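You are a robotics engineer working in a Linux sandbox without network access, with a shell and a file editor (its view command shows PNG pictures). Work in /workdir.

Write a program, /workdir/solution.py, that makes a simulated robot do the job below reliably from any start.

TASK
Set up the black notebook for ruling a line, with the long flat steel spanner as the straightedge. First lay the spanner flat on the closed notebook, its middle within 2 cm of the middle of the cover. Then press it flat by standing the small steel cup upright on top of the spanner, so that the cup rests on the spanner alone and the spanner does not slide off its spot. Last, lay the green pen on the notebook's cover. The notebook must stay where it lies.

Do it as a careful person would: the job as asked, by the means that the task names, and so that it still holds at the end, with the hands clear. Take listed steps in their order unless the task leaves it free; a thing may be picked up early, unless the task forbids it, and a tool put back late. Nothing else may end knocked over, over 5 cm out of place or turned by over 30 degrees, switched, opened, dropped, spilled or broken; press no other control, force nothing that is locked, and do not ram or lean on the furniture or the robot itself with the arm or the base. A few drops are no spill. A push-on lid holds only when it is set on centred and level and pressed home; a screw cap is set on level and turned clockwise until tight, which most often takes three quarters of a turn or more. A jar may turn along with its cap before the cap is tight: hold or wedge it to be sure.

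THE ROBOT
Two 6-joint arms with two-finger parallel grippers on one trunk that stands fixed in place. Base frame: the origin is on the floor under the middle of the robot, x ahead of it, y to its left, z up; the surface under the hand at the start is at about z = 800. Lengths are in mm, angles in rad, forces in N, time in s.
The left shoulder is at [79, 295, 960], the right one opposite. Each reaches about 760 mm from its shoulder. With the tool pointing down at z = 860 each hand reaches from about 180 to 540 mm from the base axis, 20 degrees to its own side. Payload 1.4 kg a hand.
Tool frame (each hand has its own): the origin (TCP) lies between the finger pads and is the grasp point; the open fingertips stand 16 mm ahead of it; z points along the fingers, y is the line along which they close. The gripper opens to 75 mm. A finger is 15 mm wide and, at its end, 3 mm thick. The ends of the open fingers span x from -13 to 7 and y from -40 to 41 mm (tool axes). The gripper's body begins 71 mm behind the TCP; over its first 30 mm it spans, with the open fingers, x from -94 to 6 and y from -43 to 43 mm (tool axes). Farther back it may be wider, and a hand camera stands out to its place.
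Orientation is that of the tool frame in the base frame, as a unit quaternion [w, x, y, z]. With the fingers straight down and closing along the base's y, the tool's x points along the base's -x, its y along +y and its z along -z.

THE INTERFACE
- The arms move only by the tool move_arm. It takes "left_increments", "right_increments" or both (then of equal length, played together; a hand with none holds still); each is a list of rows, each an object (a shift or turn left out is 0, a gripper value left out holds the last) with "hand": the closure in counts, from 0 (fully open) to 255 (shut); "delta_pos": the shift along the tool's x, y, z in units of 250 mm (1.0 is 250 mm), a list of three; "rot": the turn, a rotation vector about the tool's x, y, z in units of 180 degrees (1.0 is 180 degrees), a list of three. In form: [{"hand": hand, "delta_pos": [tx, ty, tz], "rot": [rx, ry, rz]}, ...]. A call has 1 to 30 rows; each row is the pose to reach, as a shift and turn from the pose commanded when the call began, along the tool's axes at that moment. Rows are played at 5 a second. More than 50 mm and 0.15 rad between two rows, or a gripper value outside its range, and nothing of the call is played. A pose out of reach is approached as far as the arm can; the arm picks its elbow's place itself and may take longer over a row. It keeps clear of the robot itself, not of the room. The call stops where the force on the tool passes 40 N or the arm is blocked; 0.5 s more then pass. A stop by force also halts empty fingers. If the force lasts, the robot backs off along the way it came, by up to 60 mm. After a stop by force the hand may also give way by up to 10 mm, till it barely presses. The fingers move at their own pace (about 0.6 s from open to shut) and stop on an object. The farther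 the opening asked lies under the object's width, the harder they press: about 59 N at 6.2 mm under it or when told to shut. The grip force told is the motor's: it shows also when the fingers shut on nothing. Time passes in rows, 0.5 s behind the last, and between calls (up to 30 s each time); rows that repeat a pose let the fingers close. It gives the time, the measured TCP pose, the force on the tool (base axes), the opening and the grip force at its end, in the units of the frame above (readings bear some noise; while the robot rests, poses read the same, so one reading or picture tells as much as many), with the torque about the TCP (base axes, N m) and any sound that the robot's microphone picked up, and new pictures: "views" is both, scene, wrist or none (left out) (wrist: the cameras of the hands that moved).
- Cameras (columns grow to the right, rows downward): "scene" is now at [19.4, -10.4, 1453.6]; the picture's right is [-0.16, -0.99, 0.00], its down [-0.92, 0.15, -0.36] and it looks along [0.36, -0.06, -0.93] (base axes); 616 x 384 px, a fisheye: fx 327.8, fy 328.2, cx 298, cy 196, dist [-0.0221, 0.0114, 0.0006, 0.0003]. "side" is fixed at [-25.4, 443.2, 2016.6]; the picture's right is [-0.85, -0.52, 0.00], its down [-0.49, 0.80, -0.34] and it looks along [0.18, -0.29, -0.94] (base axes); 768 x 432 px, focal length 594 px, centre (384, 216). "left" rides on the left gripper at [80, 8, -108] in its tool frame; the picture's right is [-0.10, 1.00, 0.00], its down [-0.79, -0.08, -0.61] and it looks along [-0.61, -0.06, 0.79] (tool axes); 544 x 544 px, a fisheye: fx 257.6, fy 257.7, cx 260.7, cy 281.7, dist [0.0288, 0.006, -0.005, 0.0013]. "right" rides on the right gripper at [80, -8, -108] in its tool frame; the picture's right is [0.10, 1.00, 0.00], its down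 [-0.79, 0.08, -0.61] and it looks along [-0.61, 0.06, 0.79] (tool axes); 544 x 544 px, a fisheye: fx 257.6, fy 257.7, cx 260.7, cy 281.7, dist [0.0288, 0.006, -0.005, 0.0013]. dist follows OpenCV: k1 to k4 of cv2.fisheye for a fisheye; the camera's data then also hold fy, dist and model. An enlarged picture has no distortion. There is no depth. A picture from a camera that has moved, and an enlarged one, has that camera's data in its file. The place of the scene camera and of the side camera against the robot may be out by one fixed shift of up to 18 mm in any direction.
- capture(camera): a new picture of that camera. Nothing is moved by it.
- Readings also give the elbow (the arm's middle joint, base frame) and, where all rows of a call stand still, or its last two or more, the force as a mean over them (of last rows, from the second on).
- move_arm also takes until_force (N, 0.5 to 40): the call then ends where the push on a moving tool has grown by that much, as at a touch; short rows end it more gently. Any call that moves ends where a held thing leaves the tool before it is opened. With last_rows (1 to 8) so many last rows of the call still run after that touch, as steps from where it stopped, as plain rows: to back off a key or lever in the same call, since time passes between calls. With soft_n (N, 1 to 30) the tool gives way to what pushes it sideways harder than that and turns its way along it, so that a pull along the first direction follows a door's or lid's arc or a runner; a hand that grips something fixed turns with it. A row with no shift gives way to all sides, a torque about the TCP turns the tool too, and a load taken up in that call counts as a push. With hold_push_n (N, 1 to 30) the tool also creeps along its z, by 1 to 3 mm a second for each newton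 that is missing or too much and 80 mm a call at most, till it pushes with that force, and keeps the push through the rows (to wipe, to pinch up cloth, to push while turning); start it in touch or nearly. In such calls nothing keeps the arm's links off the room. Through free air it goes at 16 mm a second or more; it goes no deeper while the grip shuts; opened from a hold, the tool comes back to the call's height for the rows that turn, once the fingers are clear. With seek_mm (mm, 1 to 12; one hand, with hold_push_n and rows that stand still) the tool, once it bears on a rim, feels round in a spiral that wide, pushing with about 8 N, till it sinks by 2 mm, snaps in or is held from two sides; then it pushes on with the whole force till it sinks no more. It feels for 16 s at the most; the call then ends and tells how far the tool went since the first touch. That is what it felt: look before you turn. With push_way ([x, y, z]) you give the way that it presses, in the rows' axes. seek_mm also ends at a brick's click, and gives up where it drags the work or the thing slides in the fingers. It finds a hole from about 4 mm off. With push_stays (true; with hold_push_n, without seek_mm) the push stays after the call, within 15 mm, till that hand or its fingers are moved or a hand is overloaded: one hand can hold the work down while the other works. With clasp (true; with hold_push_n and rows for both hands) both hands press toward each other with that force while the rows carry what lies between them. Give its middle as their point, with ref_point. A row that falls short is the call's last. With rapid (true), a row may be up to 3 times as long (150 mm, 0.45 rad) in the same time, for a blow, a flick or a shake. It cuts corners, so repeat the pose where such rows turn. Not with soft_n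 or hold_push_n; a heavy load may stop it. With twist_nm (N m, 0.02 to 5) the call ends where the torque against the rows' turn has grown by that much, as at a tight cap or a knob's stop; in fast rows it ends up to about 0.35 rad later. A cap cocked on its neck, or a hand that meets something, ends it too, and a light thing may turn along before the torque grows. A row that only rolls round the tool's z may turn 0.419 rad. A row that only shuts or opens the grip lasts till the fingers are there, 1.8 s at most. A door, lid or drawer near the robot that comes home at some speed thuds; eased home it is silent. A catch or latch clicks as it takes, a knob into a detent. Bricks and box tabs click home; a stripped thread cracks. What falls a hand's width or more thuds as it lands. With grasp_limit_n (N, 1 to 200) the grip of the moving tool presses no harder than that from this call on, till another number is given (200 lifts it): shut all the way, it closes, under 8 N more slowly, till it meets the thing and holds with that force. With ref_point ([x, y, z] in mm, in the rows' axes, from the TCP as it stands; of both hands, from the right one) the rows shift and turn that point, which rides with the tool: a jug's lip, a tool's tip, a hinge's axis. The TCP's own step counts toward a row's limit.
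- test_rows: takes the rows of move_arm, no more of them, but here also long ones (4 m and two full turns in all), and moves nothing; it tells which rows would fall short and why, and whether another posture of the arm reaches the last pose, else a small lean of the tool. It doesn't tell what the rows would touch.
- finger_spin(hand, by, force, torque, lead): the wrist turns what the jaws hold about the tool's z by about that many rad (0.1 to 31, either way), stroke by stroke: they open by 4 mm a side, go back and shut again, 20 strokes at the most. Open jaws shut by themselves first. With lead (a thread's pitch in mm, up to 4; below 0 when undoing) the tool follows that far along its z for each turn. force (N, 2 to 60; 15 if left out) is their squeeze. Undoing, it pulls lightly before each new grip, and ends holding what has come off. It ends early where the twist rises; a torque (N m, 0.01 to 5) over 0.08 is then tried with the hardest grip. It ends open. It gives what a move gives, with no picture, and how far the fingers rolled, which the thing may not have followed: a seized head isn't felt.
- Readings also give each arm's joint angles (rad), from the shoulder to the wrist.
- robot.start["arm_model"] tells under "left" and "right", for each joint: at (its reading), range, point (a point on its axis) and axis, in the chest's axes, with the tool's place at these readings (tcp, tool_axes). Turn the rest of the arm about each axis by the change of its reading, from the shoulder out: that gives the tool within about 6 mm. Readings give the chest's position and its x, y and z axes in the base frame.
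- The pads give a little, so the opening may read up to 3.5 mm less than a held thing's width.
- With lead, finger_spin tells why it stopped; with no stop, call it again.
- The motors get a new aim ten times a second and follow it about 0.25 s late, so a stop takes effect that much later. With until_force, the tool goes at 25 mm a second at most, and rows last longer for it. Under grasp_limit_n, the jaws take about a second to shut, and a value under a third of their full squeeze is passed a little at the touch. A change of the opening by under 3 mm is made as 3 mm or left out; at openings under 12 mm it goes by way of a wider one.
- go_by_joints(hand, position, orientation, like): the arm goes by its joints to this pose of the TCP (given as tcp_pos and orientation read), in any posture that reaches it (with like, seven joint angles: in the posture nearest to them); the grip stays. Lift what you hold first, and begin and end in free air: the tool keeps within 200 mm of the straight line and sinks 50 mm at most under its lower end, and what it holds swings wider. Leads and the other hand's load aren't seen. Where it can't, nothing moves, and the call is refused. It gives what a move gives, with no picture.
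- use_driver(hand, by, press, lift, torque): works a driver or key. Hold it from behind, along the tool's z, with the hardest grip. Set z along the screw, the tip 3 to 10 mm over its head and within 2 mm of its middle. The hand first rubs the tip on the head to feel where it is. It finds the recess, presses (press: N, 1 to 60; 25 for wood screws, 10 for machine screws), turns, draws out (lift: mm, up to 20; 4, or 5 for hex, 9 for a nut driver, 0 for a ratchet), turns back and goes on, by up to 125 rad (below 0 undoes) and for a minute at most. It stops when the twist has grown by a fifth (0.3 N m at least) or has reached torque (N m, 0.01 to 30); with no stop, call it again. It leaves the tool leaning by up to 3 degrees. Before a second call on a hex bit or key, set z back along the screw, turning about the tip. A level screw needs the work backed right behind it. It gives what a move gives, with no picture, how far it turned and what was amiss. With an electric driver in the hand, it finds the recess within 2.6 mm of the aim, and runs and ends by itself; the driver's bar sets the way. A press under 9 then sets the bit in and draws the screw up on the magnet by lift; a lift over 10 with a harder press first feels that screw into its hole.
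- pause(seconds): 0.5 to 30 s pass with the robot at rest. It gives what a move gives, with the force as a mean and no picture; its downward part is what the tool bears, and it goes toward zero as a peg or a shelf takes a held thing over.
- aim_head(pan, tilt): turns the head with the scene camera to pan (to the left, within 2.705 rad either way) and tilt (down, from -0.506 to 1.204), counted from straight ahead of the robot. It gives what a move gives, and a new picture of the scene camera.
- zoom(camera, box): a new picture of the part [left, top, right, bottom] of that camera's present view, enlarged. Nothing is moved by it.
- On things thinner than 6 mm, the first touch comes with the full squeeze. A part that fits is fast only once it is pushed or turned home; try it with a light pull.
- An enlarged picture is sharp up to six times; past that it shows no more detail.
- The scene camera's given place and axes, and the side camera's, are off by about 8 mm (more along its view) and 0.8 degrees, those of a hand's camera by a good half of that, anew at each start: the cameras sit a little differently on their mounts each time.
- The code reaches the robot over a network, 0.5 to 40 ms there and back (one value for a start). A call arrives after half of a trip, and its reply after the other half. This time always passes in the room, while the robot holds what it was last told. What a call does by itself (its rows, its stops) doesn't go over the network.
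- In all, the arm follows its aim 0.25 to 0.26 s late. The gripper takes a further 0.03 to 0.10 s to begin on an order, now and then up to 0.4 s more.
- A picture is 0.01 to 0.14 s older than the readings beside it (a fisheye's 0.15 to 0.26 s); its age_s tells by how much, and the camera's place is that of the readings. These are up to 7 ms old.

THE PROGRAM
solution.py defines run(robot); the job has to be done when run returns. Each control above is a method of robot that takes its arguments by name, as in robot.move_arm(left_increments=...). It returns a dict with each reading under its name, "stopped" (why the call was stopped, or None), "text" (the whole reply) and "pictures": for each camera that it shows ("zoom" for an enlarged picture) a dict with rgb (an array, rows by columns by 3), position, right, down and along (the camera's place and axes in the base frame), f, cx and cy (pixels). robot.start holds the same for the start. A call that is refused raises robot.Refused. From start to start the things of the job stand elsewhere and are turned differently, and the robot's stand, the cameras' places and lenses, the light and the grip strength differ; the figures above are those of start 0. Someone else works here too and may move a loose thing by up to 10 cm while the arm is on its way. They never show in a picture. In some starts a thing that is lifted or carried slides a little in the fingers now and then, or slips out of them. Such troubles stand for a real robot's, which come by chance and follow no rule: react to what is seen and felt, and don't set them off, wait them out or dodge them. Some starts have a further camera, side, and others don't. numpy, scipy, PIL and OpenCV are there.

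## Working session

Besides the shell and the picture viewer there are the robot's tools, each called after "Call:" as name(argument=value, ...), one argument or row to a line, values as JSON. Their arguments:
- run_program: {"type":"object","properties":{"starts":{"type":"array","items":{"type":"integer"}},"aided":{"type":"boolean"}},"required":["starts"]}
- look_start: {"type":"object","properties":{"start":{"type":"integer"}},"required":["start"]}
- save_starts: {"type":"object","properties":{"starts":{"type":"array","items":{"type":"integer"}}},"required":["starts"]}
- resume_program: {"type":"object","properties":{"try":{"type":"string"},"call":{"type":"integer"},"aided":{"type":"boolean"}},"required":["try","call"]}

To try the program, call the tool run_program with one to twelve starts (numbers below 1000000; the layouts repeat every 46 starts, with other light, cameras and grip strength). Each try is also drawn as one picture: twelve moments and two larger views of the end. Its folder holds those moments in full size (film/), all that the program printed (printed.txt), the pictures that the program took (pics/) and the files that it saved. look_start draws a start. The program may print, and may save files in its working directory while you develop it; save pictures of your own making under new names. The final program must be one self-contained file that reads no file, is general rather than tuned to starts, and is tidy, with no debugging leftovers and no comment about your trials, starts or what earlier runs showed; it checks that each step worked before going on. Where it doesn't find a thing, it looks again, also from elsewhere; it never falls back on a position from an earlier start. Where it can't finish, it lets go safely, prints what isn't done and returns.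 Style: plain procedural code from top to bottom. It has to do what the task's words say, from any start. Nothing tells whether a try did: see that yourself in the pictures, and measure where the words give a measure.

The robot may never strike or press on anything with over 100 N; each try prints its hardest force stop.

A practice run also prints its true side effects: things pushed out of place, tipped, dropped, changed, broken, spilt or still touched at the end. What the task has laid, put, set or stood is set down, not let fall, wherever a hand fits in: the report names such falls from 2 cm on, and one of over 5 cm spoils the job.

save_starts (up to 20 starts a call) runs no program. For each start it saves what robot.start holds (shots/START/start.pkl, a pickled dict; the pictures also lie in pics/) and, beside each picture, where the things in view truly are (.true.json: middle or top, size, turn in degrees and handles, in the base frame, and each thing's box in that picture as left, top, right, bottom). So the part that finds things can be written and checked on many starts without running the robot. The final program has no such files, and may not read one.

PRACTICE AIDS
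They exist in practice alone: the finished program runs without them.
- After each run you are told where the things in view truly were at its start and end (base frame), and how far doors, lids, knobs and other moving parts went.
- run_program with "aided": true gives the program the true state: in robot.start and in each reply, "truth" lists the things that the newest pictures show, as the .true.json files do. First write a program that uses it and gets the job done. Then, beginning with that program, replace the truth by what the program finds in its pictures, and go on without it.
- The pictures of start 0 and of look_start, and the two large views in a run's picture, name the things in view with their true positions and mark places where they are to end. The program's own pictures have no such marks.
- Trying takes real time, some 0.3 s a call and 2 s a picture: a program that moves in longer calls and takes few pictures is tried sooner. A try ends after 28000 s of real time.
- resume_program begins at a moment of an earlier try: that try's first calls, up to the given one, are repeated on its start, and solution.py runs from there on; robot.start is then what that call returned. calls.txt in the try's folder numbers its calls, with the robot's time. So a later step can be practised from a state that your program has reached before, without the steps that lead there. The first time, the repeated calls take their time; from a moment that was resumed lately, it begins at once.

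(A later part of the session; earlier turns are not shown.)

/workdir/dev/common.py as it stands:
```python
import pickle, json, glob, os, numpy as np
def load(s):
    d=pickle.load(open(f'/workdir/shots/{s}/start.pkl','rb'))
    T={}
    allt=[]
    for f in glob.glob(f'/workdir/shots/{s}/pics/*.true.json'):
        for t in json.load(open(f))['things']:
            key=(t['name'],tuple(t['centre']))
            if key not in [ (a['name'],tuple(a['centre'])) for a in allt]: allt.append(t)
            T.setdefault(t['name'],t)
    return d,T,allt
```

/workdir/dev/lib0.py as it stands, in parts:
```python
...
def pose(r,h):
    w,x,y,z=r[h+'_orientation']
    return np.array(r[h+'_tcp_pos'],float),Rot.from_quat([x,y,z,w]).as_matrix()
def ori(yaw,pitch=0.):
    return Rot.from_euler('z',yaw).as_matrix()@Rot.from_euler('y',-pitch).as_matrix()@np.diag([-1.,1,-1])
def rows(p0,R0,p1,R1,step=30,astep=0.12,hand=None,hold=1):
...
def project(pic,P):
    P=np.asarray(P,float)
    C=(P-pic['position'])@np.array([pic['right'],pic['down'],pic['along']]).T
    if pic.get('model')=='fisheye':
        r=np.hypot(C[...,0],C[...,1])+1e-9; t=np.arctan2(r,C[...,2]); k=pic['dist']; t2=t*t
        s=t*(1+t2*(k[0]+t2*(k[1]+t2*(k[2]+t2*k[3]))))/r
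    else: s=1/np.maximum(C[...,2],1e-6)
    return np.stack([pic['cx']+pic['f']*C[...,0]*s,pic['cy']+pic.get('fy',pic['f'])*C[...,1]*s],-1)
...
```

```bash
cd /workdir; cat dev/fing.py dev/fitj.py dev/grid.py; python -c "
import pickle,numpy as np
L=pickle.load(open('runs/006_start1/log.pkl','rb'))
r=L[0]
for k,v in r.items():
    if k not in('pictures','truth','text'): print(k,v)
print(r['truth'][:5])
for k,v in r['pictures'].items(): print(k,{a:(b if a!='rgb' else b.shape) for a,b in v.items()})
r=L[5]
print({k:v for k,v in r.items() if k not in('pictures','truth')})
for k,v in r['pictures'].items(): print(k,{a:(b if a!='rgb' else b.shape) for a,b in v.items()})
"
```

```text
from vis1 import *
from lib0 import *
from common import load
def toolpic(r,h,pic):
    p,R=pose(r,h); q=dict(pic)
    q['position']=R.T@(pic['position']-p)
    for k in ('right','down','along'): q[k]=R.T@pic[k]
    return q
if __name__=='__main__':
    log=pickle.load(open('../runs/005_start0/log.pkl','rb'))
    ims=[]
    r=[r for r in log if 'right' in r['pictures']][0]
    pic=toolpic(r,'right',r['pictures']['right']); print(pic['position'],pic['right'],pic['along'])
    k=3
    g=(255*(pic['rgb']/255.)**.55).astype(np.uint8); pic['rgb']=g
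    M=np.vstack([line([6.5,s*37.5,16],[6.5,s*37.5,-71],15) for s in (1,-1)]+[line([-3,s*37.5,16],[-90,s*37.5,-71],15) for s in (1,-1)])
    im=draw(pic,M,k=k)[220*k:450*k,50*k:470*k]
    for u in range(60,470,20): cv2.putText(im,str(u),((u-50)*k,12),0,.4,(0,255,255))
    for v in range(240,450,20): cv2.putText(im,str(v),(0,(v-220)*k),0,.4,(0,255,255))
    ims.append(im)
    # side view of the left finger from the right camera
    r=[r for r in log if 'zoom' in r['pictures']][-1]
    rr=[r for r in log if 'left_tcp_pos' in r and 'left' in r['pictures']][0]
    z=toolpic(rr,'left',r['pictures']['zoom'])
    X,Z=np.meshgrid(np.arange(-130,60,.3),np.arange(-100,40,.3))
    m=project(z,np.stack([X,X*0-37.5,Z],-1)).astype(np.float32)
    o=cv2.remap((255*(z['rgb']/255.)**.55).astype(np.uint8),m[...,0],m[...,1],1)[:,:,::-1].copy()
    for x in range(-120,60,10):
        cv2.putText(o,str(x),(int((x+130)/.3)-8,10),0,.3,(0,255,255))
        for zz in range(-90,40,10): cv2.circle(o,(int((x+130)/.3),int((zz+100)/.3)),1,(0,0,255),-1); cv2.putText(o,str(zz),(0,int((zz+100)/.3)),0,.3,(0,255,255))
    from grid import grid
    cv2.imwrite('g.png',np.vstack([im,cv2.copyMakeBorder(o,0,0,0,im.shape[1]-o.shape[1],0)]))
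    log=pickle.load(open('../runs/006_start1/log.pkl','rb'))
    for r in log:
        if 'left_tcp_pos' in r: print(r['time'],r['left_tcp_pos'],[t['centre'] for t in r.get('truth',[]) if t['name']=='steel sample cup'])
import pickle
from kin import *
np.set_printoptions(suppress=True,linewidth=200)
out=pickle.load(open('err.pkl','rb'))
for s in ('1','4','10'):
  for h in ('left','right'):
    D=[o for o in out if o[0]==s and o[1]==h]
    A=[];b=[]
    for _,_,q,p,R,x,f,m in D:
        pf,Rf,Jm=fk(m,q)
        C=np.zeros((6,6));C[:3,:3]=R;C[3:,3:]=R
        A.append(np.c_[Jm*np.radians(1.5),C*np.r_[[3]*3,[np.radians(.4)]*3],np.eye(6)[:,:3]*2]);b.append(x)
    W=np.tile(1/np.r_[[2.]*3,[np.radians(.6)]*3],len(D))
    A=np.vstack(A);b=np.concatenate(b);w=np.ones(len(b))
    for it in range(8):
        Aw=A*(W*w)[:,None]
        th=np.linalg.solve(Aw.T@Aw+np.eye(A.shape[1]),Aw.T@(b*W*w))
        r=(b-A@th).reshape(-1,6); w=np.repeat(1/np.sqrt(1+((r*W[:6])**2).mean(1)),6)
    print(s,h,'joints',(th[:6]*1.5).round(1),'cam',(th[6:9]*3).round(1),(th[9:12]*.4).round(1),'base',(th[12:]*2).round(1),'fkerr',(pf-p).round(1))
    for ri,d in zip(r,D): print('    ',ri[:3].round(1),np.degrees(ri[3:]).round(1),round(d[6],2))
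import sys,cv2,numpy as np,os
def grid(ims,n,size=None):
    if size: ims=[cv2.resize(i,None,fx=size/max(i.shape[:2]),fy=size/max(i.shape[:2]),interpolation=cv2.INTER_AREA) for i in ims]
    H=max(i.shape[0] for i in ims);W=max(i.shape[1] for i in ims)
    ims=[cv2.copyMakeBorder(i if i.ndim==3 else cv2.cvtColor(i,cv2.COLOR_GRAY2BGR),0,H-i.shape[0],0,W-i.shape[1],0) for i in ims]
    while len(ims)%n: ims.append(ims[0]*0)
    return np.vstack([np.hstack(ims[i:i+n]) for i in range(0,len(ims),n)])
if __name__=='__main__':
    ims=[]
    for f in sys.argv[4:]:
        im=cv2.imread(f); cv2.putText(im,os.path.basename(f)[:-4],(5,20),0,0.6,(0,255,255),2); ims.append(im)
    cv2.imwrite(sys.argv[1],grid(ims,int(sys.argv[2]),int(sys.argv[3])))
stopped None
time 0.0
left_tcp_pos [271.7, 34.7, 997.6]
left_orientation [0.004, 0.001, 1.0, -0.002]
left_wrist_force [0.4, 0.0, -0.2]
left_wrist_torque [-0.02, 0.01, 0.0]
left_gripper_width 74.9
left_finger_force 0.1
left_joint angles [0.806, 0.375, 0.0, 1.307, 1.452, 1.576, 0.805]
left_elbow [140.9, 215.9, 1206.0]
right_tcp_pos [281.4, -275.5, 995.8]
right_orientation [0.0, -0.001, 1.0, 0.003]
right_wrist_force [0.6, -0.6, 0.1]
right_wrist_torque [0.02, 0.0, 0.02]
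right_gripper_width 74.9
right_finger_force 0.0
right_joint angles [0.087, -0.021, 0.0, 1.784, 1.379, 1.564, 0.087]
right_elbow [74.2, -299.0, 1224.2]
chest position [-0.0, -0.0, 960.0]
chest axes [[1.0, 0.0, 0.0], [0.0, 1.0, 0.0], [0.0, 0.0, 1.0]]
head pan, tilt [-0.25, 1.201]
arm_model {'left': {'at': [0.80617, 0.37455, 0.0, 1.3069, 1.45211, 1.57516, 0.80372], 'range': [[-2.58309, 3.01942], [-1.53589, 2.05949], [0.0, 0.0], [0.03491, 3.05433], [-1.53589, 1.53589], [0.03491, 3.10669], [-2.05949, 2.05949]], 'point': [[60.0, 300.0, -40.9], [73.8, 285.5, 0.0], [73.8, 285.5, 0.0], [140.7, 215.8, 245.7], [313.9, 35.3, 278.3], [341.6, 6.4, 204.6], [314.6, 34.8, 169.0]], 'axis': [[0.0, 0.0, -1.0], [0.7216, 0.6923, 0.0], [0.0, 0.0, 0.0], [0.7216, 0.6923, 0.0], [0.7216, 0.6923, 0.0], [0.6922, -0.7216, 0.0081], [-0.0087, 0.0028, 1.0]], 'slides': [False, False, False, False, False, False, False], 'tcp': [271.7, 34.6, 37.6], 'tool_axes': [[-1.0, 0.0024, -0.0088], [0.0024, 1.0, -0.0028], [0.0087, -0.0028, -1.0]]}, 'right': {'at': [0.08814, -0.02094, 0.0, 1.7832, 1.37898, 1.56416, 0.08657], 'range': [[-2.58309, 3.01942], [-1.53589, 2.05949], [0.0, 0.0], [0.03491, 3.05433], [-1.53589, 1.53589], [0.03491, 3.10669], [-2.05949, 2.05949]], 'point': [[60.0, -300.0, -40.9], [79.9, -298.2, 0.0], [79.9, -298.2, 0.0], [74.4, -298.7, 263.9], [325.4, -276.5, 276.2], [364.8, -273.1, 202.3], [325.4, -276.3, 166.9]], 'axis': [[0.0, 0.0, 1.0], [-0.088, 0.9961, 0.0], [0.0, 0.0, 0.0], [-0.088, 0.9961, 0.0], [-0.088, 0.9961, 0.0], [-0.9961, -0.088, -0.0004], [-0.0002, 0.0067, -1.0]], 'slides': [False, False, False, False, False, False, False], 'tcp': [281.4, -275.5, 35.9], 'tool_axes': [[-1.0, -0.0015, 0.0002], [-0.0015, 1.0, 0.0067], [-0.0002, 0.0067, -1.0]]}}
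[{'name': 'spanner', 'centre': [345.0, -176.0, 804.0], 'size': [174.0, 30.0, 9.0], 'yaw': 0.0, 'tilt': 1, 'foot_top_z': [798.0, 809.0], 'handles': [[346.0, -177.0, 804.0]]}, {'name': 'log book', 'centre': [436.0, 125.0, 806.0], 'size': [155.0, 210.0, 13.0], 'yaw': -30.0, 'tilt': 0, 'foot_top_z': [800.0, 813.0]}, {'name': 'steel sample cup', 'centre': [441.0, -68.0, 820.0], 'size': [48.0, 47.0, 40.0], 'yaw': 23.0, 'tilt': 0, 'foot_top_z': [800.0, 840.0]}, {'name': 'pen', 'centre': [420.0, -348.0, 805.0], 'size': [142.0, 12.0, 10.0], 'yaw': -87.0, 'tilt': 0, 'foot_top_z': [800.0, 810.0]}, {'name': 'cup drawer', 'centre': [437.0, 44.0, 662.0], 'handles': [[247.0, 44.0, 696.0]], 'moves': 'slides', 'axis': [-1.0, 0.0, 0.0], 'now': 0.0, 'shut_open': [0.0, 400.0]}]
scene {'position': array([  18.2,  -16.3, 1453.6]), 'right': array([-0.2462, -0.9692,  0.    ]), 'down': array([-0.9033,  0.2295, -0.3624]), 'along': array([ 0.3512, -0.0892, -0.932 ]), 'f': 327.8, 'cx': 298.0, 'cy': 196.0, 'fy': 328.2, 'dist': array([-0.0221,  0.0114,  0.0006,  0.0003]), 'model': 'fisheye', 'age_s': 0.208, 'rgb': (384, 616, 3)}
right {'position': array([ 202.3, -283.7, 1103.1]), 'right': array([-0.1003,  0.995 ,  0.0055]), 'down': array([0.7864, 0.0759, 0.6131]), 'along': array([ 0.6096,  0.0658, -0.79  ]), 'f': 257.6, 'cx': 260.7, 'cy': 281.7, 'fy': 257.7, 'dist': array([ 0.0288,  0.006 , -0.005 ,  0.0013]), 'model': 'fisheye', 'age_s': 0.193, 'rgb': (544, 544, 3)}
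left {'position': array([ 194.3,   44.1, 1098.1]), 'right': array([ 0.0986,  0.9951, -0.003 ]), 'down': array([ 0.7811, -0.0755,  0.6198]), 'along': array([ 0.6165, -0.0634, -0.7847]), 'f': 257.6, 'cx': 260.7, 'cy': 281.7, 'fy': 257.7, 'dist': array([ 0.0288,  0.006 , -0.005 ,  0.0013]), 'model': 'fisheye', 'age_s': 0.206, 'rgb': (544, 544, 3)}
side {'position': array([ 449.8,  120.8, 2103. ]), 'right': array([-0.8033,  0.5956,  0.    ]), 'down': array([ 0.5837,  0.7871, -0.1995]), 'along': array([-0.1188, -0.1602, -0.9799]), 'f': 593.5, 'cx': 384.0, 'cy': 216.0, 'age_s': 0.076, 'rgb': (432, 768, 3)}
{'stopped': None, 'text': '2.67 times; it has an f, cx and cy of its own', '2.67 times; it has an f, cx and cy of its own': ''}
zoom {'position': array([  34.4,   -0. , 1464.5]), 'right': array([-5.e-04, -1.e+00,  0.e+00]), 'down': array([-8.685e-01,  4.000e-04, -4.957e-01]), 'along': array([ 4.957e-01, -2.000e-04, -8.685e-01]), 'f': 873.8, 'cx': 79.3, 'cy': 261.4, 'age_s': 0.203, 'rgb': (616, 616, 3)}
```

View /workdir/start0/pics/000_scene.png

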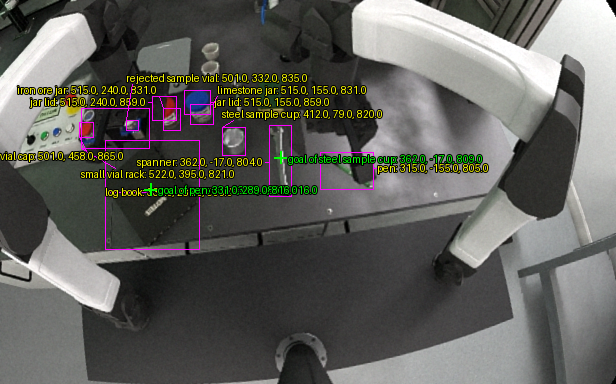

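```bash
cd /workdir; ls runs/006_start1/pics | head -40; cd dev; python grid.py g.png 4 420 $(ls ../runs/006_start1/pics/*.png | tail -16)
```

```text
000_left.json
000_left.png
000_right.json
000_right.png
000_scene.json
000_scene.png
000_side.json
000_side.png
004_scene.json
004_scene.png
005_zoom.json
005_zoom.png
006_zoom.json
006_zoom.png
007_left.json
007_left.png
008_left.json
008_left.png
010_left.json
010_left.png
011_left.json
011_left.png
013_left.json
013_left.png
014_left.json
014_left.png
015_left.json
015_left.png
017_left.json
017_left.png
020_right.json
020_right.png
021_right.json
021_right.png
022_right.json
022_right.png
024_right.json
024_right.png
025_right.json
025_right.png
```

View /workdir/dev/g.png

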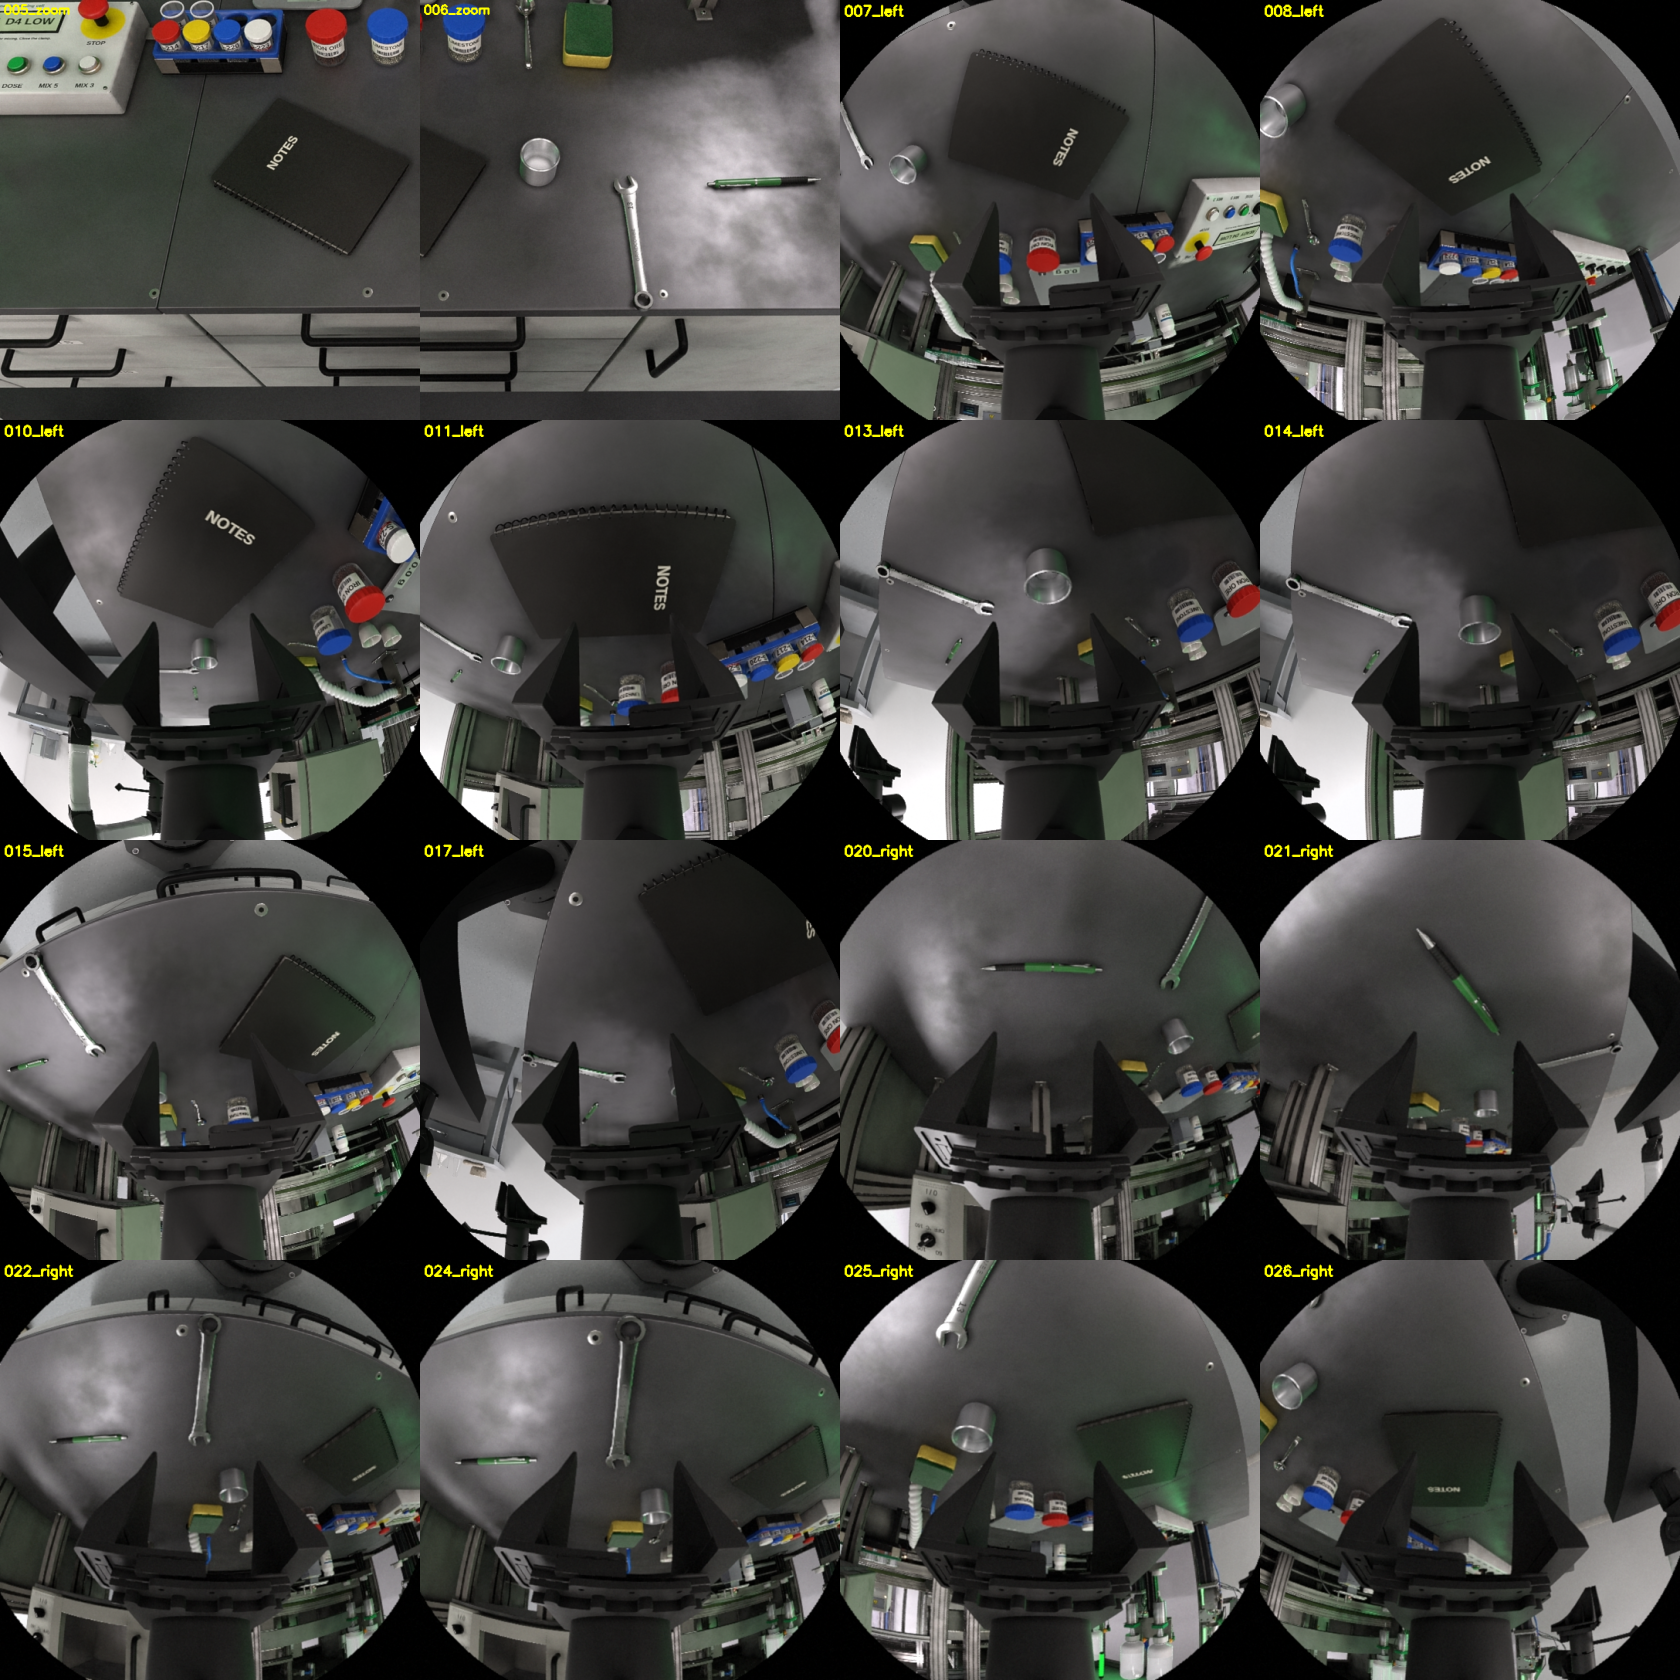

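```bash
cd /workdir; cat > solution.py <<'EOF'
import sys,os
sys.path.insert(0,'/workdir/dev')
from lib0 import *
def run(robot):
    log=[]
    r=robot.start
    log.append(r)
    cmd={h:pose(r,h) for h in ('left','right')}
    def go(h,p,R,step=35,**k):
        p=np.array(p,float)
        rs=rows(*cmd[h],p,R,step=step,hand=k.pop('hand',None),hold=k.pop('hold',1))
        r=robot.move_arm(**{h+'_increments':rs},**k)
        cmd[h]=(p,R)
        log.append(r)
        return r
    go('left',[250,480,1000],ori(0.3))
    r=go('right',[250,-480,1000],ori(-0.3))
    r=robot.aim_head(pan=0,tilt=1.05);log.append(r)
    T={t['name']:t for t in r['truth']}
    sc=r['pictures']['scene']
    r=robot.zoom(camera='scene',box=[120,90,480,315]);log.append(r)
    for n,hw in (('log book',75),('spanner',55),('steel sample cup',50),('pen',55)):
        u,v=project(sc,T[n]['centre'])
        r=robot.zoom(camera='scene',box=[int(u-hw),int(v-hw),int(u+hw),int(v+hw)]);log.append(r)
    c={n:np.array(T[n]['centre']) for n in ('log book','pen','steel sample cup','spanner')}
    b=c['log book'];cu=c['steel sample cup'];s=c['spanner'];p=c['pen']
    az=lambda p,y0: np.arctan2(p[1]-y0,p[0]-60)
    up=lambda p,z,dx=0: [p[0]+dx,p[1],z]
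    for pp,yaw,pit in [(up(b,930),az(b,300),0.3),(up(cu,910,-20),az(cu,300),0.45)]:
        r=go('left',pp,ori(yaw,pit),views='wrist')
    go('left',[250,480,1000],ori(0.3))
    for pp,yaw,pit in [(up(p,920),0,0.3),(up(s,920),0,0.3)]:
        r=go('right',pp,ori(yaw,pit),views='wrist')
    pickle.dump(log,open('log.pkl','wb'))
EOF
```

```text
(no output)
```

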